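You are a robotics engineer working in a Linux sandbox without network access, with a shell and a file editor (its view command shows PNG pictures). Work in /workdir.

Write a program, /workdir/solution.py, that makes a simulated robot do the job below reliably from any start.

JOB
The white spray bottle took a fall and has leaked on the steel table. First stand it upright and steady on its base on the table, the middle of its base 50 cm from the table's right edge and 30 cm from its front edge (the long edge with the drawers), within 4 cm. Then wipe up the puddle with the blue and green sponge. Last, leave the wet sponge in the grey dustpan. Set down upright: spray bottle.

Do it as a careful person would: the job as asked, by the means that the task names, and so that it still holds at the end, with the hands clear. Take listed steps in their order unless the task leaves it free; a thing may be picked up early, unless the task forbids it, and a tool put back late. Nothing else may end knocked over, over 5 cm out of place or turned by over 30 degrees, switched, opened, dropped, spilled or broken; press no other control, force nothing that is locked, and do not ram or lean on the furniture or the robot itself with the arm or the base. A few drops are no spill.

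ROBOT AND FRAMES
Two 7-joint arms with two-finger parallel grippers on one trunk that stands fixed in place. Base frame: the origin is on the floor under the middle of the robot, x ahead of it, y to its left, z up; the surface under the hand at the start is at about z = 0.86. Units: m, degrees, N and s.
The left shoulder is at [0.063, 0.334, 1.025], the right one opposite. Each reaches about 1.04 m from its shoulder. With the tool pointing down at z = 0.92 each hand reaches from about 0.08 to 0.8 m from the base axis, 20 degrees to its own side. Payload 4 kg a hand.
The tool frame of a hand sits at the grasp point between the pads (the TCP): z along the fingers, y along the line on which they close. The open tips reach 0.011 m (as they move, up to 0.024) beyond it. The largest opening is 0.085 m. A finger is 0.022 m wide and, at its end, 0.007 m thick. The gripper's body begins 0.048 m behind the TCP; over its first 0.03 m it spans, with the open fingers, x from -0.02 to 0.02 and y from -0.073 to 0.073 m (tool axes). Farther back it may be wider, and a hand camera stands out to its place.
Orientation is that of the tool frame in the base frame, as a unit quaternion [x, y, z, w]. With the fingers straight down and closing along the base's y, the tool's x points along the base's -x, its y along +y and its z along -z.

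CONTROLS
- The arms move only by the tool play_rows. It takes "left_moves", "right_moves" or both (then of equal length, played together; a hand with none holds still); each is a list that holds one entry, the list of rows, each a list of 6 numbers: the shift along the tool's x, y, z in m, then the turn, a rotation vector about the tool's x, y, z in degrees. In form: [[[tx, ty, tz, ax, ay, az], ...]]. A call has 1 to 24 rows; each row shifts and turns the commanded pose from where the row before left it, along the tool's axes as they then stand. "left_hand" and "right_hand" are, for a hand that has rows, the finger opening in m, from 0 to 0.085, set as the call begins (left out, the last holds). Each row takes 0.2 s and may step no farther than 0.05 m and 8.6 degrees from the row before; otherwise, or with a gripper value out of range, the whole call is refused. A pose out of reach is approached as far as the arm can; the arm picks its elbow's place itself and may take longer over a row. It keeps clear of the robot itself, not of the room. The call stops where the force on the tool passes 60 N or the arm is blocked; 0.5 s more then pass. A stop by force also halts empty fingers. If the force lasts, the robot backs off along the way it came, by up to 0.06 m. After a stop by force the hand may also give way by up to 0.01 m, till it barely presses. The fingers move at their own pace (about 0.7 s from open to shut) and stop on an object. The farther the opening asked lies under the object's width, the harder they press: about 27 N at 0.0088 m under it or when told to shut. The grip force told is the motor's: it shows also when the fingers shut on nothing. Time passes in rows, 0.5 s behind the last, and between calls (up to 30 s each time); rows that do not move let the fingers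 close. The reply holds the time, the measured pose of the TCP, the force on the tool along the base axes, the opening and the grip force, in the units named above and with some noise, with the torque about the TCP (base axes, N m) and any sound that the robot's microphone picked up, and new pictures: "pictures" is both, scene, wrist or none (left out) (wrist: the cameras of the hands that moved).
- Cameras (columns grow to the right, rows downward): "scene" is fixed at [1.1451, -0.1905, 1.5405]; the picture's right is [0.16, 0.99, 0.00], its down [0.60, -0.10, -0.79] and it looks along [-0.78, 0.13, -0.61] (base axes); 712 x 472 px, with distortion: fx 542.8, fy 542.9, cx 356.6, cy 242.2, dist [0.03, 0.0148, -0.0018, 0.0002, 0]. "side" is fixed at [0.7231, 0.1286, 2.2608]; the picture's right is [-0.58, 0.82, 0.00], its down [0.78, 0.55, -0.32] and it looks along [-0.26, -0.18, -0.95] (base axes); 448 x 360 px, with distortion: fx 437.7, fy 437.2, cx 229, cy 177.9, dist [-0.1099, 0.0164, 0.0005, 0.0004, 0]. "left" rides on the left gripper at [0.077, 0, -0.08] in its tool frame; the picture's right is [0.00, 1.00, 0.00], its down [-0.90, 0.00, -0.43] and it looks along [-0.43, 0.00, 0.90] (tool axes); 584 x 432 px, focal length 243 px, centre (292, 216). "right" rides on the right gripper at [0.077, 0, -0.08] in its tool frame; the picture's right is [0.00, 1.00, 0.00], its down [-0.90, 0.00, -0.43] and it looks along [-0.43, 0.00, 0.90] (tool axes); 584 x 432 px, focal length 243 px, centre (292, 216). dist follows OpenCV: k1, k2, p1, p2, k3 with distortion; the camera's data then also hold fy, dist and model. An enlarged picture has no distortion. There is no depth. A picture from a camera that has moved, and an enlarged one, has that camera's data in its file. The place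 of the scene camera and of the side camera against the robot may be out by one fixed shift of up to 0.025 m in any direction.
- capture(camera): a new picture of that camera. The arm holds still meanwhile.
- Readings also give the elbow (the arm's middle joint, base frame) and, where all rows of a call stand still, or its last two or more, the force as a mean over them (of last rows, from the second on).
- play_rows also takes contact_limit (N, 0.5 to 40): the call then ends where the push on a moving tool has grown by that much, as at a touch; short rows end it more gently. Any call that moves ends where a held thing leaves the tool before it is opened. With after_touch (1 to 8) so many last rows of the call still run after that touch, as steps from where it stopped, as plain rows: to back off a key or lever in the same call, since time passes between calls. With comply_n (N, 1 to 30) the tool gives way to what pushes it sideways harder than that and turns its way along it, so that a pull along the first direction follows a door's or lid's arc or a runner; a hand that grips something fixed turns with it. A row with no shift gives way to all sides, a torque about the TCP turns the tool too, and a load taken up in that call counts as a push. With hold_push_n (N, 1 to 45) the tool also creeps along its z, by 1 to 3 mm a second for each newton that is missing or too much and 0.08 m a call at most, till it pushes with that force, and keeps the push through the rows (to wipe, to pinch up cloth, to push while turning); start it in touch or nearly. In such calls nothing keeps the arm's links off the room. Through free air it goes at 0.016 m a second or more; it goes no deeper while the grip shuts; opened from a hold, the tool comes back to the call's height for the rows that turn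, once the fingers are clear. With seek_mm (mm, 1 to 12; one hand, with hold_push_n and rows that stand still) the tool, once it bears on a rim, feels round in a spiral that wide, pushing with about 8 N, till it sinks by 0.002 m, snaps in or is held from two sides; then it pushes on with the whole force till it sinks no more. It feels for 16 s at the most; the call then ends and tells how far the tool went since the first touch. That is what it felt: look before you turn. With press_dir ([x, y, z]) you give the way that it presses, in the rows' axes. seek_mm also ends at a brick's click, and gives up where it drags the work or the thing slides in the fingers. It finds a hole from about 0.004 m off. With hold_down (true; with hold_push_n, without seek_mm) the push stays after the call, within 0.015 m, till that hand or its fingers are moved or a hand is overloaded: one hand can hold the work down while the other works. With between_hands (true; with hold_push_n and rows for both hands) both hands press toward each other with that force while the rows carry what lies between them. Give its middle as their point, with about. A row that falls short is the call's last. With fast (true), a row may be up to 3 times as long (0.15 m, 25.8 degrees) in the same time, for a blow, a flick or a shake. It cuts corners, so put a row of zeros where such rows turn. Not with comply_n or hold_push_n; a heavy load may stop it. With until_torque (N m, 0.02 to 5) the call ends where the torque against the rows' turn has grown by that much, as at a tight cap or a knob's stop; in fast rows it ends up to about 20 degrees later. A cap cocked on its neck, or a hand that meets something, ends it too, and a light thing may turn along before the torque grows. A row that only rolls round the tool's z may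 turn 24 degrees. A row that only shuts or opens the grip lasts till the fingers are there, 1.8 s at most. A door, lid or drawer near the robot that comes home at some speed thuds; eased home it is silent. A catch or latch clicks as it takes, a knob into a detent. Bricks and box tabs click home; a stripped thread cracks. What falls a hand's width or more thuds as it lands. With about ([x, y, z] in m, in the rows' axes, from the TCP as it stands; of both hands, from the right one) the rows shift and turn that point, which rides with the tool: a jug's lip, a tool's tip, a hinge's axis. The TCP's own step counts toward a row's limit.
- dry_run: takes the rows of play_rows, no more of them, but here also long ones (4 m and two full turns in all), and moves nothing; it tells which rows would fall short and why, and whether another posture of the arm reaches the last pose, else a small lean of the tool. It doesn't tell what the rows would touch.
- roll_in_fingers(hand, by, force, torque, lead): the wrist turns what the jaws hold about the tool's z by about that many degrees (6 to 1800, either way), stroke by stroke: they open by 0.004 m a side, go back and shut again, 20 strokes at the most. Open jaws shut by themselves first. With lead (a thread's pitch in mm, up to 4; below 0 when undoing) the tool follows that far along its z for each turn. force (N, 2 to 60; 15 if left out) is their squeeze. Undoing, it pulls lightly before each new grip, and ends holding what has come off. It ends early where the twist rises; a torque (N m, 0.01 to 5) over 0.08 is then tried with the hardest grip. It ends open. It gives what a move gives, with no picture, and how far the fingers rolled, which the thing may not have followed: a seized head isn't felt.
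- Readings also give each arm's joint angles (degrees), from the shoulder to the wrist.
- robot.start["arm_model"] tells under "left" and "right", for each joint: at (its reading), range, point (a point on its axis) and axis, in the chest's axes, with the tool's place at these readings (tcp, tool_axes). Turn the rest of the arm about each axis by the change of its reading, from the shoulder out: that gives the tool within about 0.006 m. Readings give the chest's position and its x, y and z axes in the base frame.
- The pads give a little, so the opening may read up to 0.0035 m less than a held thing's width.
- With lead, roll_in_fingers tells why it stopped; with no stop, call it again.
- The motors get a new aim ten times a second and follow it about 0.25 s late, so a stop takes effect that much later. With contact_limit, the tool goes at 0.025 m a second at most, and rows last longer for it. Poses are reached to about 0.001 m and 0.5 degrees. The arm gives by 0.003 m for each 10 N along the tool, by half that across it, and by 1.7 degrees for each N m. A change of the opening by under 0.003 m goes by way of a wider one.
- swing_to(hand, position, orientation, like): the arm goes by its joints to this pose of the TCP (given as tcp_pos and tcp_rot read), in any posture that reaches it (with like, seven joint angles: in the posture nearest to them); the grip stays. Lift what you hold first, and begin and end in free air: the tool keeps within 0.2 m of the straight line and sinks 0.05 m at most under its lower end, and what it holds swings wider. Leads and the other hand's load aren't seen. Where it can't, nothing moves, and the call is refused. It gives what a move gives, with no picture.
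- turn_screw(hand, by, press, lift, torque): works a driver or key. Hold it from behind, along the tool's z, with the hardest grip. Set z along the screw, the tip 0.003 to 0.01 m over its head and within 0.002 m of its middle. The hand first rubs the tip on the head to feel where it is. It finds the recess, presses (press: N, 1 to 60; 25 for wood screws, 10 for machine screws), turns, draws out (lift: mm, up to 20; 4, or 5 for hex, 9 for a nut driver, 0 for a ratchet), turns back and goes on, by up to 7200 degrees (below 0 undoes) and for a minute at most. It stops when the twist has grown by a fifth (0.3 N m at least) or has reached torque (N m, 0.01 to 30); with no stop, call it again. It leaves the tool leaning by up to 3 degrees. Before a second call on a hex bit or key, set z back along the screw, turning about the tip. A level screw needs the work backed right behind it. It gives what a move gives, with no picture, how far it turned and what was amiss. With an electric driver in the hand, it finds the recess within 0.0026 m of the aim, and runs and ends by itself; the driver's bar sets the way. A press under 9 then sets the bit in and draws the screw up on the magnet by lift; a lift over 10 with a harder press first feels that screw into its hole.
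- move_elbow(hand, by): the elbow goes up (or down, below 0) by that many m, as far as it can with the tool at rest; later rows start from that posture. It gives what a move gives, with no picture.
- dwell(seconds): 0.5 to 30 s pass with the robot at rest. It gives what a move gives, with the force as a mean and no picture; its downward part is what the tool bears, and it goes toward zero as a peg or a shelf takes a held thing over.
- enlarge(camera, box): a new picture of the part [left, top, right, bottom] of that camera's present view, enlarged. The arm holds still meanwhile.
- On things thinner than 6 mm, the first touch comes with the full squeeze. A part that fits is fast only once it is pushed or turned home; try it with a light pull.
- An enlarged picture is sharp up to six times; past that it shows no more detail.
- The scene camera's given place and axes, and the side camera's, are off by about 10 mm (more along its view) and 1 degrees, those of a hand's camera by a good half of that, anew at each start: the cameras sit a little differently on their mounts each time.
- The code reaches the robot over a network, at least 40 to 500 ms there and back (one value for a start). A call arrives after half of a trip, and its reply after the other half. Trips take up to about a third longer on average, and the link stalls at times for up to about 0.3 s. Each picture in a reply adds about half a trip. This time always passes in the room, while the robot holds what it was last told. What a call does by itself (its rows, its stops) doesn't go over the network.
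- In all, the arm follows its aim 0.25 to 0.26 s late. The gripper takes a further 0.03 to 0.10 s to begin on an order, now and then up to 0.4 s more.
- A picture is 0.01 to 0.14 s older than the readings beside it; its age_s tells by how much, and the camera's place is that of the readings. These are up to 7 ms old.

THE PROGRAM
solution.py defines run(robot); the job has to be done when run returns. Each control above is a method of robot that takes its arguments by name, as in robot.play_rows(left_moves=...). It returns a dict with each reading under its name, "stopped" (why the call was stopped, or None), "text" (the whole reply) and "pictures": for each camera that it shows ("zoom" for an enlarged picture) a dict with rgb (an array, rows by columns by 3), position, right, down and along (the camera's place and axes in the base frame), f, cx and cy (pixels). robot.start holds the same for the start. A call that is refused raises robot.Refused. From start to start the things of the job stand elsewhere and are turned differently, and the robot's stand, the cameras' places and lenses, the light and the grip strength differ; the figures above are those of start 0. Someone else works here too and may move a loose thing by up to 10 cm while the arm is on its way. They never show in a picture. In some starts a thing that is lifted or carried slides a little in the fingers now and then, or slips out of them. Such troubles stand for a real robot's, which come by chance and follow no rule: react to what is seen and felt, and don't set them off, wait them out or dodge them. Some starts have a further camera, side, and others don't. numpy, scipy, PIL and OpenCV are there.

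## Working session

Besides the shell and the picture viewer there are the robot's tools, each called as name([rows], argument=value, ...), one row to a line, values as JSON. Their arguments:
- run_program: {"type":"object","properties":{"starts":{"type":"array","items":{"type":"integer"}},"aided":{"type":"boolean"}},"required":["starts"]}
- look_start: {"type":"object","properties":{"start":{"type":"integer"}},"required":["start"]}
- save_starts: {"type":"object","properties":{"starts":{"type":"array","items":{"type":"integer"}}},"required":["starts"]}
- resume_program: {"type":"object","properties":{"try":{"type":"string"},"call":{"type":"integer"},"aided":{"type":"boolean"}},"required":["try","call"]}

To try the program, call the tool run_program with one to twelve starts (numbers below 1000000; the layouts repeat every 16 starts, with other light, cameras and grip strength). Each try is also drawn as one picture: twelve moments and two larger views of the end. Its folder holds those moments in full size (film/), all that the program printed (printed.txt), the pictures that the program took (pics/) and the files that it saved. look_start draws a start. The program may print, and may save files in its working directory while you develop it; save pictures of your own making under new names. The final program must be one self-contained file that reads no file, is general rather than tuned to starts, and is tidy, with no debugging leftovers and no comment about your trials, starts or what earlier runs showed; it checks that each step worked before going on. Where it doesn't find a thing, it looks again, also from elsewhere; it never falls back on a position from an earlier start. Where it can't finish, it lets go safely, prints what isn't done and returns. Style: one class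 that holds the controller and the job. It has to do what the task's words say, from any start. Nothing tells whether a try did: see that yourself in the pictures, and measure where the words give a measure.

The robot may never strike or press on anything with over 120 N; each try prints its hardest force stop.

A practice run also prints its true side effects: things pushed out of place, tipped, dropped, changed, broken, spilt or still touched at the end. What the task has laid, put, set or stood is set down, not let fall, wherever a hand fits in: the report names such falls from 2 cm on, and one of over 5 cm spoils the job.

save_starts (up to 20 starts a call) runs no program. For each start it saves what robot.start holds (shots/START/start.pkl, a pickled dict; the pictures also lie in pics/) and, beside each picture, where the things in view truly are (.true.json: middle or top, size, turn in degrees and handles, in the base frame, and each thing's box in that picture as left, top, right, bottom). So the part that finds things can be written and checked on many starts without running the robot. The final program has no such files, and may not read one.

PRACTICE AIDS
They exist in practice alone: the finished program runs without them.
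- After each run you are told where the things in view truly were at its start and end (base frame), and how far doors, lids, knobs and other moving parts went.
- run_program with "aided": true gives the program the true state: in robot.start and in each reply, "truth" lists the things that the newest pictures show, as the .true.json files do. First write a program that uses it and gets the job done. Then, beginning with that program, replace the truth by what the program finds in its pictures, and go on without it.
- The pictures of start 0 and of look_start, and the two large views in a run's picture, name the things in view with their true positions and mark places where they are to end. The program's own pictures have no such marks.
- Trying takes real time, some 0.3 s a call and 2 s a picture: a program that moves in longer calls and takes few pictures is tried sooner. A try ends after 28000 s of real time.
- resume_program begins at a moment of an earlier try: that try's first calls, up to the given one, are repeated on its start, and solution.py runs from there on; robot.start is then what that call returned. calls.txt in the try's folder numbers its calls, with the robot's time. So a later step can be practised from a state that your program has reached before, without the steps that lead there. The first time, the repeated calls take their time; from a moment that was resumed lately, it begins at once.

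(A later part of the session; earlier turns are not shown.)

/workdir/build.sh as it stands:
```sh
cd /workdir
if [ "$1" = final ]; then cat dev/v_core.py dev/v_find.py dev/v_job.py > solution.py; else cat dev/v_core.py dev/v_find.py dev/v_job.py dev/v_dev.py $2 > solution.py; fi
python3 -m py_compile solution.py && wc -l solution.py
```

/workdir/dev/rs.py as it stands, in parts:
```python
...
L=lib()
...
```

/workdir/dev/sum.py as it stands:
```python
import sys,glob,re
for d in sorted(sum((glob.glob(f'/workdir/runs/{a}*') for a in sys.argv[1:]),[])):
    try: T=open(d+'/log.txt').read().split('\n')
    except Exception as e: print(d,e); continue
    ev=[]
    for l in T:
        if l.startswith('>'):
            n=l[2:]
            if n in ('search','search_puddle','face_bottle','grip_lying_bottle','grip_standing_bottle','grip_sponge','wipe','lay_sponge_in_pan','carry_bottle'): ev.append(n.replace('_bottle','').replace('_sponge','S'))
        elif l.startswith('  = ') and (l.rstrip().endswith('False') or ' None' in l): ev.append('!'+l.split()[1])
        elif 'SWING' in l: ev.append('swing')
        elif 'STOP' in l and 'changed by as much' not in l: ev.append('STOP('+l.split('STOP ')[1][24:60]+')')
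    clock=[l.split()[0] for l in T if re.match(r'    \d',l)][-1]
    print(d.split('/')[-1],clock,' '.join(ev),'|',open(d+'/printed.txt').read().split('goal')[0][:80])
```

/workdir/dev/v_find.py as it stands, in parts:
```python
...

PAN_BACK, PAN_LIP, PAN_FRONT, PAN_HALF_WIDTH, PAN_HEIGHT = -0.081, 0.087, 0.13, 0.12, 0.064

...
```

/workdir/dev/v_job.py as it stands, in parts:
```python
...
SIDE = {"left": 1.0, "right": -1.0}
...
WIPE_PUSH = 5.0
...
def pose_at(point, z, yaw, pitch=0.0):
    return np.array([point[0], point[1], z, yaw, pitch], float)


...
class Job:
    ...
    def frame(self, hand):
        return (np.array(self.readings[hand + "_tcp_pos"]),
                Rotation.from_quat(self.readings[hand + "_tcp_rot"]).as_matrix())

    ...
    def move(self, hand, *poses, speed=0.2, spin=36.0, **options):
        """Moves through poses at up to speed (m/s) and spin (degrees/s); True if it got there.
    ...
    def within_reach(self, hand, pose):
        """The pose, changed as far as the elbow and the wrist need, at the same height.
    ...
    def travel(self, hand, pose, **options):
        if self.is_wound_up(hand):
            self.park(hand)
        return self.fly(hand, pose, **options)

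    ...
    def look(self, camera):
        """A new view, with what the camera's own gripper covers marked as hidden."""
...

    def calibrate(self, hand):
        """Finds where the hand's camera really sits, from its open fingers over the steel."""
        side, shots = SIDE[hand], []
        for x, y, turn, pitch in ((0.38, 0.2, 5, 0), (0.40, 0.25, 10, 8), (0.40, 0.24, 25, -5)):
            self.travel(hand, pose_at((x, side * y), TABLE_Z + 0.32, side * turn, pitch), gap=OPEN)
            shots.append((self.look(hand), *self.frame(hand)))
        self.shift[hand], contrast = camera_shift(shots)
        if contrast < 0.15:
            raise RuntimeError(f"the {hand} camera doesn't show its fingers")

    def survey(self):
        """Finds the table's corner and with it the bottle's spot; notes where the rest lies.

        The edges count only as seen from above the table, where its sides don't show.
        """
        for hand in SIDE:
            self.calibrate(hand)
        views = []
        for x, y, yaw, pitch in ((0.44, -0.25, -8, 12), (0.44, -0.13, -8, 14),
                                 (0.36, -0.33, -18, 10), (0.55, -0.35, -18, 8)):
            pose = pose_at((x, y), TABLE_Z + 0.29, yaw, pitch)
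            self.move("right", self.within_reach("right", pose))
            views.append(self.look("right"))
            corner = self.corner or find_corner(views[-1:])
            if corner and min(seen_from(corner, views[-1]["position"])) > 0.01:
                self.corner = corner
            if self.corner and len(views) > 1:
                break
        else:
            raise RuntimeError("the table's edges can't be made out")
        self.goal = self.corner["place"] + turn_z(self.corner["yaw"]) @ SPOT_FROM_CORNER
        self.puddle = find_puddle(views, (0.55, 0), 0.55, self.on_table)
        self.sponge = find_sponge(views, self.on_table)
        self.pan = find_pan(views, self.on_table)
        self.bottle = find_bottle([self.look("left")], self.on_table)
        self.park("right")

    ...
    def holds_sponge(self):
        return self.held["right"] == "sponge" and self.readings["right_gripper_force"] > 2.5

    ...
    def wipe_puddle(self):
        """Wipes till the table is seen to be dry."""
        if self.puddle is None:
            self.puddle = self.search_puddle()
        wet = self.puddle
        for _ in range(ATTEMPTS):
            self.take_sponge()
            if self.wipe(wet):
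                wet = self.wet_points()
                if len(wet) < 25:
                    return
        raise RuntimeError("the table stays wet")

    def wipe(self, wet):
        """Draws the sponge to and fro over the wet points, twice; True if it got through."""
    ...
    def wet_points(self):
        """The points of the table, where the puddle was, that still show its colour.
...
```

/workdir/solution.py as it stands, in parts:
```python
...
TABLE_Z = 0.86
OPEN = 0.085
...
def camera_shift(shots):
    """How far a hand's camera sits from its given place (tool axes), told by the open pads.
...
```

View /workdir/viz/end.png

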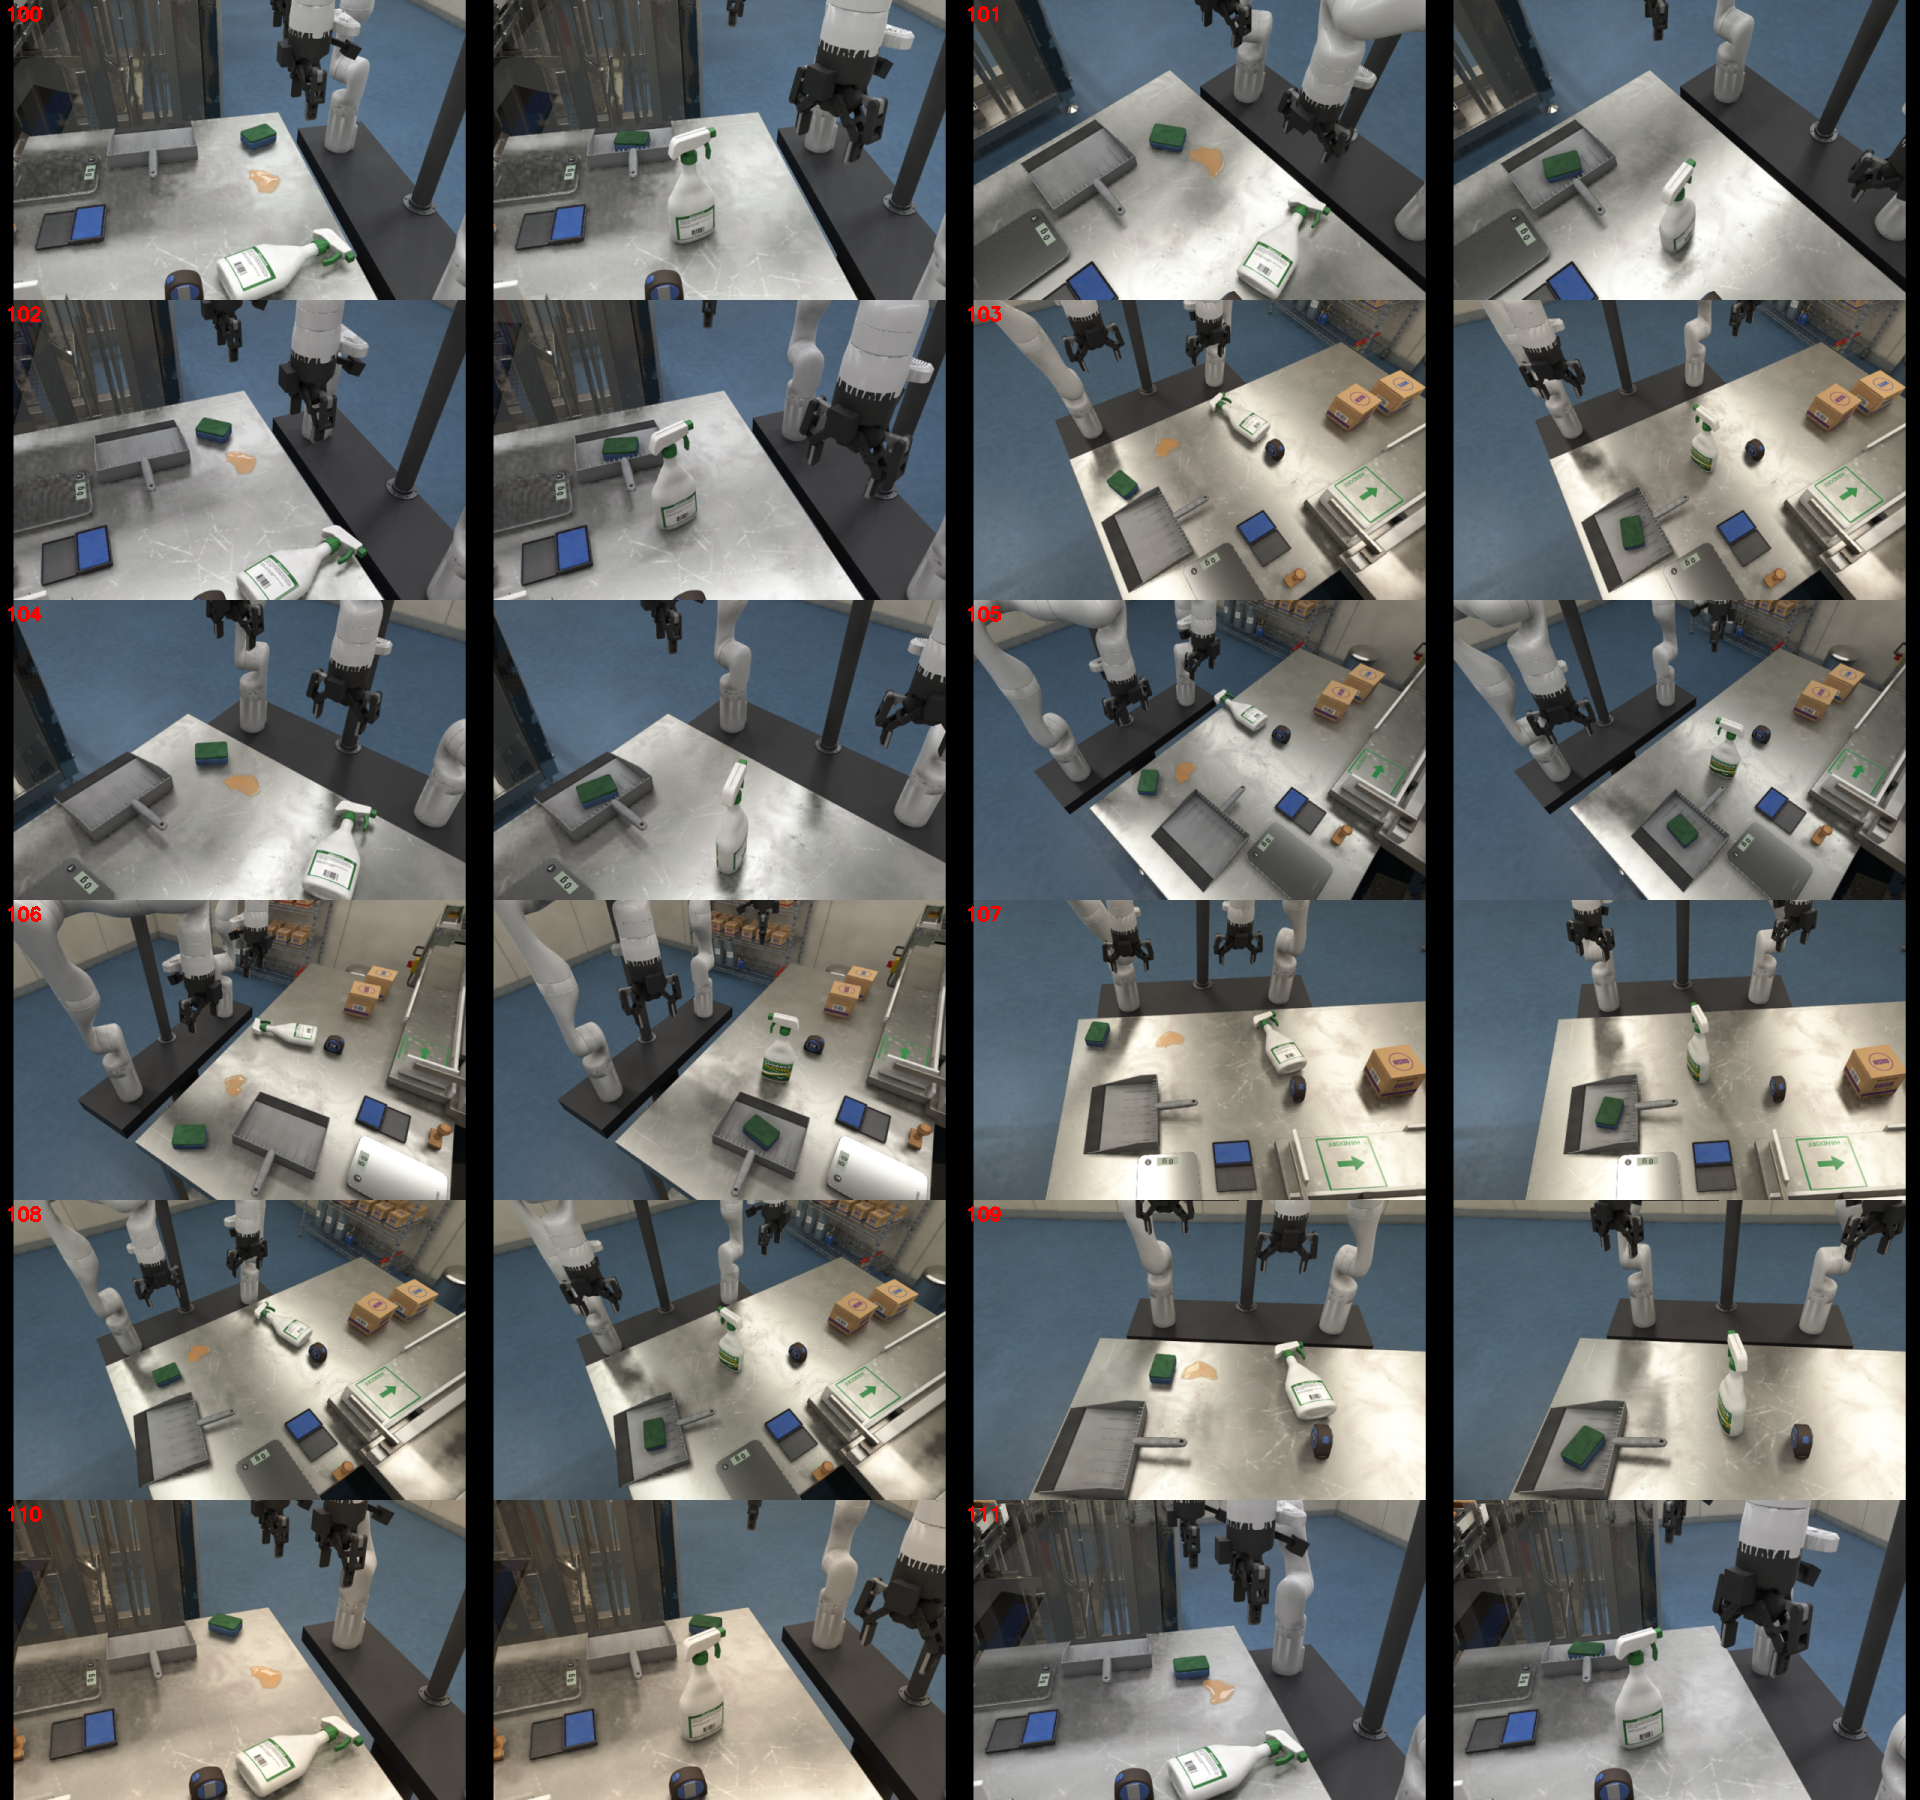

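```bash
cd /workdir; grep -h "camera_shift" runs/01[3-7]*/log.txt | sed -E 's/.*np.float(32|64)\(([0-9.]+)\).*/\2/' | sort -n | sed -n '1,3p;$p'; python3 - <<'EOF'
p='dev/v_job.py'; s=open(p).read()
old='''            if self.wipe(wet):
                wet = self.wet_points()
                if len(wet) < 25:
                    return
'''
new='''            if self.wipe(wet):
                remains = self.wet_points()
                if len(remains) >= 25:
                    wet = remains
                elif self.holds_sponge():
                    return
'''
assert old in s; s=s.replace(old,new)
s=s.replace('''        """Wipes till the table is seen to be dry."""''','''        """Wipes till the table is seen to be dry, with no fallen sponge hiding a part of it."""''')
old=s[s.index('    def calibrate('):s.index('    def survey(')]
new='''    def calibrate(self, hand):
        """Finds where the hand's camera really sits, from its open fingers over the steel."""
        side = SIDE[hand]
        for ahead in (0.0, 0.06, 0.12):
            shots = []
            for x, y, turn, pitch in ((0.38, 0.2, 5, 0), (0.4, 0.25, 10, 8), (0.4, 0.24, 25, -5)):
                pose = pose_at((x + ahead, side * y), TABLE_Z + 0.32, side * turn, pitch)
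                self.travel(hand, self.within_reach(hand, pose), gap=OPEN)
                shots.append((self.look(hand), *self.frame(hand)))
            shift, contrast = camera_shift(shots)
            if contrast > 0.15:
                self.shift[hand] = shift
                return
        raise RuntimeError(f"the {hand} camera doesn't show its fingers")

'''
s=s.replace(old,new)
open(p,'w').write(s)
EOF
sh build.sh final; awk 'length>100 {print FILENAME": "FNR": "length": "$0}' solution.py; python3 -m pyflakes solution.py 2>&1 | head; python3 - <<'EOF'
import ast,re,collections
src=open('/workdir/solution.py').read(); t=ast.parse(src)
names=[n.name for n in ast.walk(t) if isinstance(n,ast.FunctionDef)]+[x.id for n in t.body if isinstance(n,ast.Assign) for tg in n.targets for x in ast.walk(tg) if isinstance(x,ast.Name)]
print([n for n in names if len(re.findall(r'\b'+n+r'\b',src))<2])
import sys; sys.path.insert(0,'/workdir/dev')
from rs import L; import numpy as np
J=L['Job'].__new__(L['Job']); J.shoulder={'left':np.array([0.063,0.334,1.025]),'right':np.array([0.063,-0.334,1.025])}
for x, y, turn, pitch in ((0.38, 0.2, 5, 0), (0.4, 0.25, 10, 8), (0.4, 0.24, 25, -5)):
    p=L['pose_at']((x,y),1.18,turn,pitch); print(p,J.within_reach('left',p))
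EOF
```

```text
0.22253108
0.22521687
0.23293217
0.38223776
1236 solution.py
solution.py: 913: 102:         """Rears the bottle up where it lies and carries it over; ends once it is seen on its spot."""
solution.py: 944: 101:         """Whether the bottle, seen from close by, is still in its place; notes that more exactly."""
solution.py: 1151: 101:             return self.move("right", aim, speed=0.05, hold_push_n=WIPE_PUSH) and self.holds_sponge()
solution.py: 1228: 101:                 print(f"Stopped: {trouble}. Not done:", "; ".join(name for name, _ in steps[index:]))
python3.13: No module named pyflakes
['__init__', 'PAN_HEIGHT']
[0.38 0.2  1.18 5.   0.  ] [0.38 0.2  1.18 5.   0.  ]
[ 0.4   0.25  1.18 10.    8.  ] [ 0.4   0.25  1.18 10.    8.  ]
[ 0.4   0.24  1.18 25.   -5.  ] [ 0.4   0.24  1.18 25.   -5.  ]
```

```bash
cd /workdir; python3 - <<'EOF'
p='dev/v_job.py'; s=open(p).read()
for old,new in (
('"""Rears the bottle up where it lies and carries it over; ends once it is seen on its spot."""','"""Rears the bottle up where it lies and carries it over, till it is seen on its spot."""'),
('"""Whether the bottle, seen from close by, is still in its place; notes that more exactly."""','"""Whether a close look shows the bottle still in its place; notes that more exactly."""'),
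('''            return self.move("right", aim, speed=0.05, hold_push_n=WIPE_PUSH) and self.holds_sponge()
''','''            drawn = self.move("right", aim, speed=0.05, hold_push_n=WIPE_PUSH)
            return drawn and self.holds_sponge()
'''),
('''                print(f"Stopped: {trouble}. Not done:", "; ".join(name for name, _ in steps[index:]))
''','''                undone = "; ".join(name for name, _ in steps[index:])
                print(f"Stopped: {trouble}. Not done: {undone}.")
''')):
    assert old in s, old; s=s.replace(old,new)
open(p,'w').write(s)
p='dev/v_find.py'; s=open(p).read()
old="PAN_BACK, PAN_LIP, PAN_FRONT, PAN_HALF_WIDTH, PAN_HEIGHT = -0.081, 0.087, 0.13, 0.12, 0.064"
assert old in s; s=s.replace(old,"PAN_BACK, PAN_LIP, PAN_FRONT, PAN_HALF_WIDTH = -0.081, 0.087, 0.13, 0.12")
open(p,'w').write(s)
EOF
sh build.sh final; awk 'length>100' solution.py; cp dev/v_job.py dev/v_job_old6.py; sh build.sh
```

```text
1238 solution.py
1305 solution.py
```

run_program(starts=[112,113,114,115,116,118,120,121,124,125,126,127])

```text
start 112: the program ran to its end; ended at 187 s after 98 calls; force stops 0; side effects: none; picture: runs/018_start112/film.png
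truly, at the start (base frame, m): spray bottle middle [0.37, 0.132, 0.888], turned -75.0 degrees; buffer table top [0.6, 0.21, 0.86], turned -90.0 degrees; sponge middle [0.349, -0.273, 0.876]; dustpan top [0.563, -0.335, 0.865], turned 88.0 degrees; tape measure middle [0.581, 0.16, 0.893], turned 1.0 degrees; spray bottle trigger middle [0.273, 0.145, 0.888], turned to -0.0 degrees (shut 0.0, open 20.0); dustpan middle [0.562, -0.373, 0.892], turned 88.0 degrees
truly, at the end (base frame, m): spray bottle middle [0.513, 0.004, 0.995], turned 16.0 degrees; buffer table top [0.6, 0.21, 0.86], turned -90.0 degrees; sponge middle [0.565, -0.33, 0.88]; dustpan top [0.563, -0.335, 0.865], turned 88.0 degrees; spray bottle trigger middle [0.478, -0.005, 1.085], turned to -0.0 degrees (shut 0.0, open 20.0); dustpan middle [0.562, -0.373, 0.892], turned 88.0 degrees; tape measure middle [0.581, 0.16, 0.893], turned 1.0 degrees
truly, parts that move: spray bottle trigger turns from 0 (shut) to 20 (open) degrees: -0 at the start, -0 to -0 on the way, -0 at the end; supply drawer slides from 0 (shut) to 360 (open) mm: 0 at the start, 0 to 0 on the way, 0 at the end; kitchen scale tare button slides from 0 (shut) to 2 (open) mm: -0 at the start, -0 to -0 on the way, -0 at the end
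goal [0.513 0.007 0.86 ] bottle <standing [0.517 0.006] 105.8 sc 1702.26 {1: -0.0,

start 113: the program ran to its end; ended at 200 s after 99 calls; force stops 0; side effects: none; picture: runs/018_start113/film.png
truly, at the start (base frame, m): spray bottle middle [0.345, 0.3, 0.887], turned -86.0 degrees; buffer table top [0.65, 0.26, 0.86], turned -90.0 degrees; sponge middle [0.313, -0.315, 0.876]; dustpan top [0.62, -0.23, 0.865], turned -90.0 degrees; dustpan middle [0.62, -0.192, 0.892], turned -90.0 degrees; spray bottle trigger middle [0.253, 0.33, 0.885], turned to -0.0 degrees (shut 0.0, open 20.0); tape measure middle [0.571, 0.3, 0.893], turned 1.0 degrees
truly, at the end (base frame, m): spray bottle middle [0.561, 0.047, 0.995], turned 17.0 degrees; buffer table top [0.65, 0.26, 0.86], turned -90.0 degrees; sponge middle [0.622, -0.236, 0.88]; dustpan top [0.62, -0.23, 0.865], turned -90.0 degrees; spray bottle trigger middle [0.526, 0.036, 1.085], turned to -0.0 degrees (shut 0.0, open 20.0); tape measure middle [0.571, 0.3, 0.893], turned 1.0 degrees; dustpan middle [0.62, -0.192, 0.892], turned -90.0 degrees
truly, parts that move: spray bottle trigger turns from 0 (shut) to 20 (open) degrees: -0 at the start, -0 to -0 on the way, -0 at the end; kitchen scale tare button slides from 0 (shut) to 2 (open) mm: -0 at the start, -0 to -0 on the way, -0 at the end; tool drawer slides from 0 (shut) to 360 (open) mm: 0 at the start, 0 to 0 on the way, 0 at the end; supply drawer slides from 0 (shut) to 360 (open) mm: 0 at the start, 0 to 0 on the way, 0 at the end
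goal [0.562 0.048 0.86 ] bottle <standing [0.563 0.046] 107.9 sc 1431.90 {1: -0.01

start 114: the program ran to its end; ended at 208 s after 101 calls; force stops 0; side effects: none; picture: runs/018_start114/film.png
truly, at the start (base frame, m): spray bottle middle [0.42, 0.202, 0.888], turned -75.0 degrees; buffer table top [0.65, 0.26, 0.86], turned -90.0 degrees; sponge middle [0.407, -0.257, 0.876]; dustpan top [0.621, -0.326, 0.865], turned -94.0 degrees; spray bottle trigger middle [0.323, 0.215, 0.888], turned to -0.0 degrees (shut 0.0, open 20.0); tape measure middle [0.631, 0.23, 0.893], turned 1.0 degrees
truly, at the end (base frame, m): spray bottle middle [0.554, 0.057, 0.995], turned 15.0 degrees; buffer table top [0.65, 0.26, 0.86], turned -90.0 degrees; sponge middle [0.623, -0.33, 0.88]; dustpan top [0.621, -0.326, 0.865], turned -94.0 degrees; spray bottle trigger middle [0.518, 0.047, 1.085], turned to -0.0 degrees (shut 0.0, open 20.0); tape measure middle [0.631, 0.23, 0.893], turned 1.0 degrees; dustpan middle [0.624, -0.288, 0.892], turned -94.0 degrees
truly, parts that move: spray bottle trigger turns from 0 (shut) to 20 (open) degrees: -0 at the start, -0 to -0 on the way, -0 at the end; supply drawer slides from 0 (shut) to 360 (open) mm: 0 at the start, 0 to 0 on the way, 0 at the end; kitchen scale tare button slides from 0 (shut) to 2 (open) mm: -0 at the start, -0 to -0 on the way, -0 at the end
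goal [0.56  0.053 0.86 ] bottle <standing [0.556 0.054] 104.7 sc 1337.07 {1: -0.0,

start 115: the program ran to its end; ended at 224 s after 106 calls; force stops 0; side effects: none; picture: runs/018_start115/film.png
truly, at the start (base frame, m): spray bottle middle [0.337, 0.274, 0.887], turned -75.0 degrees; buffer table top [0.6, 0.26, 0.86], turned -90.0 degrees; sponge middle [0.327, -0.207, 0.876]; dustpan top [0.581, -0.233, 0.865], turned 83.0 degrees; spray bottle trigger middle [0.241, 0.286, 0.885], turned to -0.0 degrees (shut 0.0, open 20.0); dustpan middle [0.576, -0.271, 0.892], turned 83.0 degrees; tape measure middle [0.549, 0.3, 0.893], turned 1.0 degrees; supply drawer middle [0.375, -0.09, 0.743], slid to 0.0 (shut 0.0, open 0.36)
truly, at the end (base frame, m): spray bottle middle [0.511, 0.054, 0.995], turned 15.0 degrees; buffer table top [0.6, 0.26, 0.86], turned -90.0 degrees; sponge middle [0.593, -0.234, 0.88]; dustpan top [0.581, -0.233, 0.865], turned 83.0 degrees; spray bottle trigger middle [0.476, 0.045, 1.085], turned to -0.0 degrees (shut 0.0, open 20.0); tape measure middle [0.549, 0.3, 0.893], turned 1.0 degrees; dustpan middle [0.576, -0.271, 0.892], turned 83.0 degrees
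truly, parts that move: spray bottle trigger turns from 0 (shut) to 20 (open) degrees: -0 at the start, -0 to -0 on the way, -0 at the end; supply drawer slides from 0 (shut) to 360 (open) mm: 0 at the start, 0 to 0 on the way, 0 at the end; kitchen scale tare button slides from 0 (shut) to 2 (open) mm: -0 at the start, -0 to -0 on the way, -0 at the end; tool drawer slides from 0 (shut) to 360 (open) mm: 0 at the start, 0 to 0 on the way, 0 at the end
goal [0.511 0.054 0.86 ] bottle <standing [0.514 0.056] 102.5 sc 1557.78 {1: -0.01

start 116: the program ran to its end; ended at 224 s after 99 calls; force stops 0; side effects: none; picture: runs/018_start116/film.png
truly, at the start (base frame, m): spray bottle middle [0.42, 0.238, 0.888], turned -75.0 degrees; buffer table top [0.65, 0.31, 0.86], turned -90.0 degrees; sponge middle [0.368, -0.241, 0.876]; dustpan top [0.68, -0.264, 0.865], turned -90.0 degrees; spray bottle trigger middle [0.323, 0.251, 0.888], turned to -0.0 degrees (shut 0.0, open 20.0); dustpan middle [0.68, -0.226, 0.892], turned -90.0 degrees; tape measure middle [0.631, 0.266, 0.893], turned 1.0 degrees
truly, at the end (base frame, m): spray bottle middle [0.561, 0.105, 0.995], turned 18.0 degrees; buffer table top [0.65, 0.31, 0.86], turned -90.0 degrees; sponge middle [0.683, -0.27, 0.88]; dustpan top [0.68, -0.264, 0.865], turned -90.0 degrees; spray bottle trigger middle [0.526, 0.094, 1.085], turned to -0.0 degrees (shut 0.0, open 20.0); tape measure middle [0.631, 0.266, 0.893], turned 1.0 degrees
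truly, parts that move: spray bottle trigger turns from 0 (shut) to 20 (open) degrees: -0 at the start, -0 to -0 on the way, -0 at the end; supply drawer slides from 0 (shut) to 360 (open) mm: 0 at the start, 0 to 0 on the way, 0 at the end; kitchen scale tare button slides from 0 (shut) to 2 (open) mm: -0 at the start, -0 to -0 on the way, -0 at the end
goal [0.564 0.1   0.86 ] bottle <standing [0.563 0.106] 106.2 sc 1547.76 {1: -0.0,

start 118: the program ran to its end; ended at 191 s after 96 calls; force stops 0; side effects: none; picture: runs/018_start118/film.png
truly, at the start (base frame, m): spray bottle middle [0.39, 0.221, 0.888], turned -75.0 degrees; buffer table top [0.65, 0.21, 0.86], turned -90.0 degrees; sponge middle [0.431, -0.297, 0.876]; dustpan top [0.65, -0.28, 0.865], turned -90.0 degrees; spray bottle trigger middle [0.294, 0.233, 0.888], turned to -0.0 degrees (shut 0.0, open 20.0); tape measure middle [0.601, 0.25, 0.893], turned 1.0 degrees
truly, at the end (base frame, m): spray bottle middle [0.566, 0.003, 0.995], turned 15.0 degrees; buffer table top [0.65, 0.21, 0.86], turned -90.0 degrees; sponge middle [0.657, -0.285, 0.88]; dustpan top [0.65, -0.28, 0.865], turned -90.0 degrees; spray bottle trigger middle [0.531, -0.006, 1.085], turned to -0.0 degrees (shut 0.0, open 20.0); tape measure middle [0.601, 0.25, 0.893], turned 1.0 degrees; dustpan middle [0.65, -0.242, 0.892], turned -90.0 degrees
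truly, parts that move: spray bottle trigger turns from 0 (shut) to 20 (open) degrees: -0 at the start, -0 to -0 on the way, -0 at the end; supply drawer slides from 0 (shut) to 360 (open) mm: 0 at the start, 0 to 0 on the way, 0 at the end; tool drawer slides from 0 (shut) to 360 (open) mm: 0 at the start, 0 to 0 on the way, 0 at the end; kitchen scale tare button slides from 0 (shut) to 2 (open) mm: -0 at the start, -0 to -0 on the way, -0 at the end
goal [0.566 0.001 0.86 ] bottle <standing [ 0.569 -0.003] 105.4 sc 1721.42 {1: -0.

start 120: the program ran to its end; ended at 192 s after 97 calls; force stops 0; side effects: none; picture: runs/018_start120/film.png
truly, at the start (base frame, m): spray bottle middle [0.42, 0.211, 0.888], turned -75.0 degrees; buffer table top [0.65, 0.26, 0.86], turned -90.0 degrees; sponge middle [0.369, -0.244, 0.876]; dustpan top [0.64, -0.335, 0.865], turned -94.0 degrees; spray bottle trigger middle [0.323, 0.224, 0.888], turned to -0.0 degrees (shut 0.0, open 20.0); dustpan middle [0.643, -0.297, 0.892], turned -94.0 degrees; tape measure middle [0.631, 0.239, 0.893], turned 1.0 degrees
truly, at the end (base frame, m): spray bottle middle [0.558, 0.06, 0.995], turned 18.0 degrees; buffer table top [0.65, 0.26, 0.86], turned -90.0 degrees; sponge middle [0.641, -0.334, 0.88]; dustpan top [0.64, -0.335, 0.865], turned -94.0 degrees; spray bottle trigger middle [0.524, 0.049, 1.085], turned to -0.0 degrees (shut 0.0, open 20.0); tape measure middle [0.631, 0.239, 0.893], turned 1.0 degrees; dustpan middle [0.643, -0.297, 0.892], turned -94.0 degrees
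truly, parts that move: spray bottle trigger turns from 0 (shut) to 20 (open) degrees: -0 at the start, -0 to -0 on the way, -0 at the end; supply drawer slides from 0 (shut) to 360 (open) mm: 0 at the start, 0 to 0 on the way, 0 at the end; kitchen scale tare button slides from 0 (shut) to 2 (open) mm: -0 at the start, -0 to -0 on the way, -0 at the end
goal [0.557 0.056 0.86 ] bottle <standing [0.561 0.06 ] 106.6 sc 1568.64 {1: -0.0,

start 121: the program ran to its end; ended at 240 s after 97 calls; force stops 0; side effects: none; picture: runs/018_start121/film.png
truly, at the start (base frame, m): spray bottle middle [0.39, 0.347, 0.887], turned -93.0 degrees; buffer table top [0.7, 0.31, 0.86], turned -90.0 degrees; sponge middle [0.39, -0.189, 0.876]; dustpan top [0.669, -0.18, 0.865], turned -90.0 degrees; spray bottle trigger middle [0.302, 0.388, 0.885], turned to -0.0 degrees (shut 0.0, open 20.0); dustpan middle [0.669, -0.142, 0.892], turned -90.0 degrees; tape measure middle [0.62, 0.35, 0.893], turned 1.0 degrees
truly, at the end (base frame, m): spray bottle middle [0.603, 0.103, 0.995], turned 17.0 degrees; buffer table top [0.7, 0.31, 0.86], turned -90.0 degrees; sponge middle [0.671, -0.184, 0.88]; dustpan top [0.669, -0.18, 0.865], turned -90.0 degrees; spray bottle trigger middle [0.568, 0.092, 1.085], turned to -0.0 degrees (shut 0.0, open 20.0); tape measure middle [0.62, 0.35, 0.893], turned 1.0 degrees
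truly, parts that move: spray bottle trigger turns from 0 (shut) to 20 (open) degrees: -0 at the start, -0 to -0 on the way, -0 at the end; supply drawer slides from 0 (shut) to 360 (open) mm: 0 at the start, 0 to 0 on the way, 0 at the end; tool drawer slides from 0 (shut) to 360 (open) mm: 0 at the start, 0 to 0 on the way, 0 at the end; kitchen scale tare button slides from 0 (shut) to 2 (open) mm: -0 at the start, -0 to -0 on the way, -0 at the end
goal [0.607 0.102 0.86 ] bottle <standing [0.605 0.105] 104.1 sc 1288.43 {1: -0.0,

start 124: the program ran to its end; ended at 203 s after 95 calls; force stops 0; side effects: none; picture: runs/018_start124/film.png
truly, at the start (base frame, m): spray bottle middle [0.406, 0.272, 0.888], turned -75.0 degrees; buffer table top [0.6, 0.26, 0.86], turned -90.0 degrees; sponge middle [0.392, -0.254, 0.876]; dustpan top [0.629, -0.316, 0.865], turned -103.0 degrees; spray bottle trigger middle [0.309, 0.285, 0.888], turned to -0.0 degrees (shut 0.0, open 20.0); tape measure middle [0.617, 0.3, 0.893], turned 1.0 degrees
truly, at the end (base frame, m): spray bottle middle [0.512, 0.054, 0.995], turned 18.0 degrees; buffer table top [0.6, 0.26, 0.86], turned -90.0 degrees; sponge middle [0.639, -0.317, 0.88]; dustpan top [0.629, -0.316, 0.865], turned -103.0 degrees; spray bottle trigger middle [0.477, 0.043, 1.085], turned to -0.0 degrees (shut 0.0, open 20.0); tape measure middle [0.617, 0.3, 0.893], turned 1.0 degrees; dustpan middle [0.637, -0.279, 0.892], turned -103.0 degrees
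truly, parts that move: spray bottle trigger turns from 0 (shut) to 20 (open) degrees: -0 at the start, -0 to -0 on the way, -0 at the end; supply drawer slides from 0 (shut) to 360 (open) mm: 0 at the start, 0 to 0 on the way, 0 at the end; feed pusher slides from 0 (shut) to 1280 (open) mm: 0 at the start, 0 to 0 on the way, 0 at the end; kitchen scale tare button slides from 0 (shut) to 2 (open) mm: -0 at the start, -0 to -0 on the way, -0 at the end
goal [0.515 0.055 0.86 ] bottle <standing [0.513 0.053] 104.7 sc 1670.17 {1: -0.01

start 125: the program ran to its end; ended at 203 s after 100 calls; force stops 0; side effects: none; picture: runs/018_start125/film.png
truly, at the start (base frame, m): spray bottle middle [0.47, 0.143, 0.888], turned -75.0 degrees; buffer table top [0.7, 0.21, 0.86], turned -90.0 degrees; sponge middle [0.457, -0.257, 0.876]; dustpan top [0.73, -0.359, 0.865], turned -90.0 degrees; spray bottle trigger middle [0.373, 0.156, 0.888], turned to -0.0 degrees (shut 0.0, open 20.0); tape measure middle [0.681, 0.171, 0.893], turned 1.0 degrees
truly, at the end (base frame, m): spray bottle middle [0.605, 0.003, 0.995], turned 15.0 degrees; buffer table top [0.7, 0.21, 0.86], turned -90.0 degrees; sponge middle [0.732, -0.363, 0.88]; dustpan top [0.73, -0.359, 0.865], turned -90.0 degrees; spray bottle trigger middle [0.57, -0.006, 1.085], turned to -0.0 degrees (shut 0.0, open 20.0)
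truly, parts that move: spray bottle trigger turns from 0 (shut) to 20 (open) degrees: -0 at the start, -0 to -0 on the way, -0 at the end; supply drawer slides from 0 (shut) to 360 (open) mm: 0 at the start, 0 to 0 on the way, 0 at the end; kitchen scale tare button slides from 0 (shut) to 2 (open) mm: -0 at the start, -0 to -0 on the way, -0 at the end
goal [0.609 0.004 0.86 ] bottle <standing [0.607 0.003] 103.1 sc 1698.50 {1: -0.01

start 126: the program ran to its end; ended at 223 s after 95 calls; force stops 0; side effects: none; picture: runs/018_start126/film.png
truly, at the start (base frame, m): spray bottle middle [0.47, 0.178, 0.888], turned -75.0 degrees; buffer table top [0.7, 0.26, 0.86], turned -90.0 degrees; sponge middle [0.49, -0.361, 0.876]; dustpan top [0.73, -0.324, 0.865], turned -90.0 degrees; spray bottle trigger middle [0.373, 0.191, 0.888], turned to -0.0 degrees (shut 0.0, open 20.0)
truly, at the end (base frame, m): spray bottle middle [0.605, 0.051, 0.995], turned 18.0 degrees; buffer table top [0.7, 0.26, 0.86], turned -90.0 degrees; sponge middle [0.728, -0.327, 0.88]; dustpan top [0.73, -0.324, 0.865], turned -90.0 degrees; spray bottle trigger middle [0.57, 0.039, 1.085], turned to -0.0 degrees (shut 0.0, open 20.0)
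truly, parts that move: spray bottle trigger turns from 0 (shut) to 20 (open) degrees: -0 at the start, -0 to -0 on the way, -0 at the end; supply drawer slides from 0 (shut) to 360 (open) mm: 0 at the start, 0 to 0 on the way, 0 at the end; kitchen scale tare button slides from 0 (shut) to 2 (open) mm: -0 at the start, -0 to -0 on the way, -0 at the end
goal [0.608 0.049 0.86 ] bottle <standing [0.608 0.055] 106.9 sc 1482.34 {1: -0.0,

start 127: the program ran to its end; ended at 207 s after 92 calls; force stops 0; side effects: none; picture: runs/018_start127/film.png
truly, at the start (base frame, m): spray bottle middle [0.37, 0.177, 0.888], turned -75.0 degrees; buffer table top [0.6, 0.26, 0.86], turned -90.0 degrees; sponge middle [0.402, -0.198, 0.876]; dustpan top [0.63, -0.325, 0.865], turned -90.0 degrees; spray bottle trigger middle [0.273, 0.19, 0.888], turned to -0.0 degrees (shut 0.0, open 20.0); tape measure middle [0.581, 0.205, 0.893], turned 1.0 degrees
truly, at the end (base frame, m): spray bottle middle [0.517, 0.05, 0.995], turned 17.0 degrees; buffer table top [0.6, 0.26, 0.86], turned -90.0 degrees; sponge middle [0.642, -0.328, 0.88]; dustpan top [0.63, -0.325, 0.865], turned -90.0 degrees; spray bottle trigger middle [0.482, 0.04, 1.085], turned to -0.0 degrees (shut 0.0, open 20.0); tape measure middle [0.581, 0.205, 0.893], turned 1.0 degrees; dustpan middle [0.63, -0.287, 0.892], turned -90.0 degrees
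truly, parts that move: spray bottle trigger turns from 0 (shut) to 20 (open) degrees: -0 at the start, -0 to -0 on the way, -0 at the end; kitchen scale tare button slides from 0 (shut) to 2 (open) mm: -0 at the start, -0 to -0 on the way, -0 at the end
goal [0.52  0.052 0.86 ] bottle <standing [0.519 0.053] 105.6 sc 1604.56 {1: -0.0,
```

```bash
cd /workdir; python3 dev/sum.py 018 | cut -c1-300; sh build.sh final; sed -n '/^def pan_cues/,/^def stain_map/p' solution.py; grep -n -i -E "open\(|pickle|truth|debug|start [0-9]|trial|TODO|import " solution.py
```

```text
018_start112 186.8 swing !find_bottle search grip_lying face grip_standing carry face gripS wipe search layS_in_pan search face | 
018_start113 200.4 swing grip_lying face grip_standing carry face gripS wipe search layS_in_pan search face | 
018_start114 207.5 swing !find_pan grip_lying face grip_standing carry face gripS wipe search layS_in_pan search face | 
018_start115 223.8 grip_lying STOP(hand): the held thing left the tool;) !SHORT grip_lying face grip_standing carry face gripS wipe search layS_in_pan search face | 
018_start116 223.4 swing grip_lying face grip_standing carry face gripS wipe search layS_in_pan search face | 
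018_start118 190.6 grip_lying face grip_standing carry face gripS wipe search layS_in_pan search face | 
018_start120 192.0 swing grip_lying face grip_standing carry face gripS wipe search layS_in_pan search face | 
018_start121 239.9 grip_lying face grip_standing swing carry face gripS wipe search layS_in_pan search face | 
018_start124 202.5 grip_lying face grip_standing carry face gripS wipe search layS_in_pan search face | 
018_start125 203.4 swing !find_pan grip_lying face grip_standing carry face gripS wipe search layS_in_pan search face | 
018_start126 222.5 swing grip_lying face grip_standing carry face gripS wipe search layS_in_pan search face | 
018_start127 207.1 grip_lying face grip_standing carry face gripS wipe search layS_in_pan search face | 
1238 solution.py
def pan_cues(e):
    """The dustpan's marks, x from the floor's middle to the lip: name: (pairs, kind, weight).

    Its rubber lip is much darker than its floor, and its plastic a little bluer than the steel.
    """
    w, z, rim = PAN_HALF_WIDTH, 0.003, 0.05

    def crosswise(x, height, across, margin=0.012):
        return line_pairs((x, margin - w, height), (x, w - margin, height), (across, 0, 0), 24)

    def mirrored(pairs):
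        return np.concatenate([pairs, pairs * (1, -1, 1)])

    def lengthwise(start, end, count, across=e):
        return mirrored(line_pairs(start, end, (0, across, 0), count))

    floor = np.linspace((0.065, 0.005, z), (0.065, w - 0.03, z), 8)
    steel = [np.linspace((-0.02, w + 0.045, 0), (0.1, w + 0.03, 0), 8),
             np.linspace((-0.15, 0.06, 0), (-0.15, w, 0), 8),
             np.linspace((PAN_FRONT + 0.02, 0.005, 0), (PAN_FRONT + 0.02, w, 0), 8)]
    around = mirrored(np.concatenate([np.stack([line, floor], 1) for line in steel]))
    lip_ends = lengthwise((PAN_LIP + 0.005, w, z), (PAN_FRONT - 0.005, w, z), 6)
    handle = lengthwise((-0.11, 0.013, rim), (-0.19, 0.013, rim), 10, across=0.013)
    return {"lip": (crosswise(PAN_LIP, z, -e), "lighter", 1.0),
            "lip front": (crosswise(PAN_FRONT, 0.001, e), "edge", 0.3),
            "lip ends": (lip_ends, "lighter", 0.3),
            "lip face": (crosswise((PAN_LIP + PAN_FRONT) / 2, z, 0.011), "even", 1.0),
            "back": (crosswise(PAN_BACK - 0.002, rim, e), "edge", 0.3),
            "sides": (lengthwise((PAN_BACK, w, rim), (PAN_LIP, w, 0.017), 12), "edge", 0.3),
            "floor front": (crosswise(PAN_LIP - 0.02, z, 0.011), "even", 1.0),
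            "floor": (crosswise(0.005, z, 0.06, margin=0.03), "same tint", 1.0),
            "around": (around, "warmer", 0.8),
            "handle": (handle, "warmer", 0.5)}


def pan_seeds(view):
    """Poses (x, y, yaw) at which a dark, even strip borders on an even, lighter floor."""
    step, seeds = 0.005, []
    grey = view["clear"] * (abs(view["warmth"]) < 0.18)
    for yaw in range(0, 360, 6):
        grid = level_grid((0.55, -0.15), 0.6, step, TABLE_Z + 0.003, yaw)
        pixels = project(view, grid)
        light, usable = sample(view["light"], pixels), sample(grey, pixels)
        far, floor, lip, tip, beyond = (np.roll(light, -k, 0) for k in (-10, -2, 2, 6, 11))
        cue = (np.clip(floor - lip, 0, 0.5) + 0.5 * np.minimum(abs(beyond - tip), 0.5)
               - 2 * np.minimum(abs(far - floor), 0.3) - 2 * np.minimum(abs(lip - tip), 0.3))
        cue *= np.roll(usable, 2, 0) * np.roll(usable, -6, 0) * (floor - lip > 0.2)
        cue = ndimage.uniform_filter(cue, (1, 44), mode="constant")
        for _ in range(2):
            row, column = np.unravel_index(cue.argmax(), cue.shape)
            seeds.append((cue[row, column], *(grid[row, column] - PAN_LIP * heading(yaw))[:2], yaw))
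            cue[max(row - 8, 0):row + 8, max(column - 30, 0):column + 30] = 0
    return [seed[1:] for seed in sorted(seeds, reverse=True)[:10]]


def pan_marks(views, cues, pose):
    """How well each of the dustpan's marks shows with the pan at (x, y, yaw)."""
    marks = {}
    for name, (pairs, kind, weight) in cues.items():
        tinted = kind in ("warmer", "same tint")
        steps, seen = pair_steps(views, "tint" if tinted else "light", pairs, pose)
        if kind == "warmer":
            seen &= abs(steps) < 0.11
        value = {"lighter": np.clip(steps / 0.45, -1, 1),
                 "edge": np.minimum(abs(steps) / 0.3, 1),
                 "even": -np.minimum(abs(steps) / 0.3, 1),
                 "warmer": np.clip(steps / 0.03, -1, 1),
                 "same tint": -ramp(abs(steps), 0.02, 0.06)}[kind]
        marks[name] = weight * (value * seen).sum() / max(seen.sum(), 0.5 * seen.size)
    return marks


def find_pan(views, allowed, last=None):
    """The middle of the dustpan's floor and the yaw toward its lip; None if not seen."""
    def best_first(cues, poses, step):
        def score(pose):
            return sum(pan_marks(views, cues, pose).values())

        fits = []
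        for pose in filter(allowed, poses):
            slid = pose + np.outer(np.arange(-6, 7) * step, heading(pose[2] + 90))
            fits.append(climb(score, max(slid, key=score), (step, step, 250 * step), 2))
        return [pose for pose, _ in sorted(fits, key=lambda fit: -fit[1])]

    for view in views:
        glare = view["light"] > 5.52
        view["tint"] = cv2.GaussianBlur(view["warmth"], (0, 0), 1.2) + glare
    seeds = [seed for view in views for seed in pan_seeds(view)]
    seeds += [(*last["place"][:2], last["yaw"])] if last else []
    cues = pan_cues(0.004)
    for pose in best_first(cues, best_first(pan_cues(0.008), seeds, 0.012)[:4], 0.004)[:1]:
        marks = pan_marks(views, cues, pose)
        if (sum(marks.values()) > 1.85 and marks["lip"] > 0.6
                and marks["lip ends"] + marks["sides"] + marks["handle"] > 0.25):
            return {"place": np.array([pose[0], pose[1], TABLE_Z]), "yaw": pose[2]}
    return None


def stain_map(view, grid):
7:import contextlib
8:import itertools
10:import cv2
11:import numpy as np
12:from scipy import ndimage
13:from scipy.spatial.transform import Rotation
94:                for trial in (best + step, best - step):
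95:                    value = score(trial)
97:                        best, top = trial, value
```

```bash
cd /workdir; md5sum solution.py; sed -n '20,32p' runs/018_start115/calls.txt | cut -c1-220; grep -c "left the tool" runs/018_start115/calls.txt
```

```text
960b567958c8cd0d1bb55b0ac4baee02  solution.py
20 27.6 s capture
21 29.9 s play_rows
22 30.2 s capture
23 33.5 s play_rows
24 33.8 s capture
25 35.8 s play_rows
26 39.6 s play_rows
27 41.4 s play_rows
28 44.4 s play_rows
29 44.6 s capture
30 46.9 s play_rows
31 47.2 s capture
32 49.4 s play_rows
0
```

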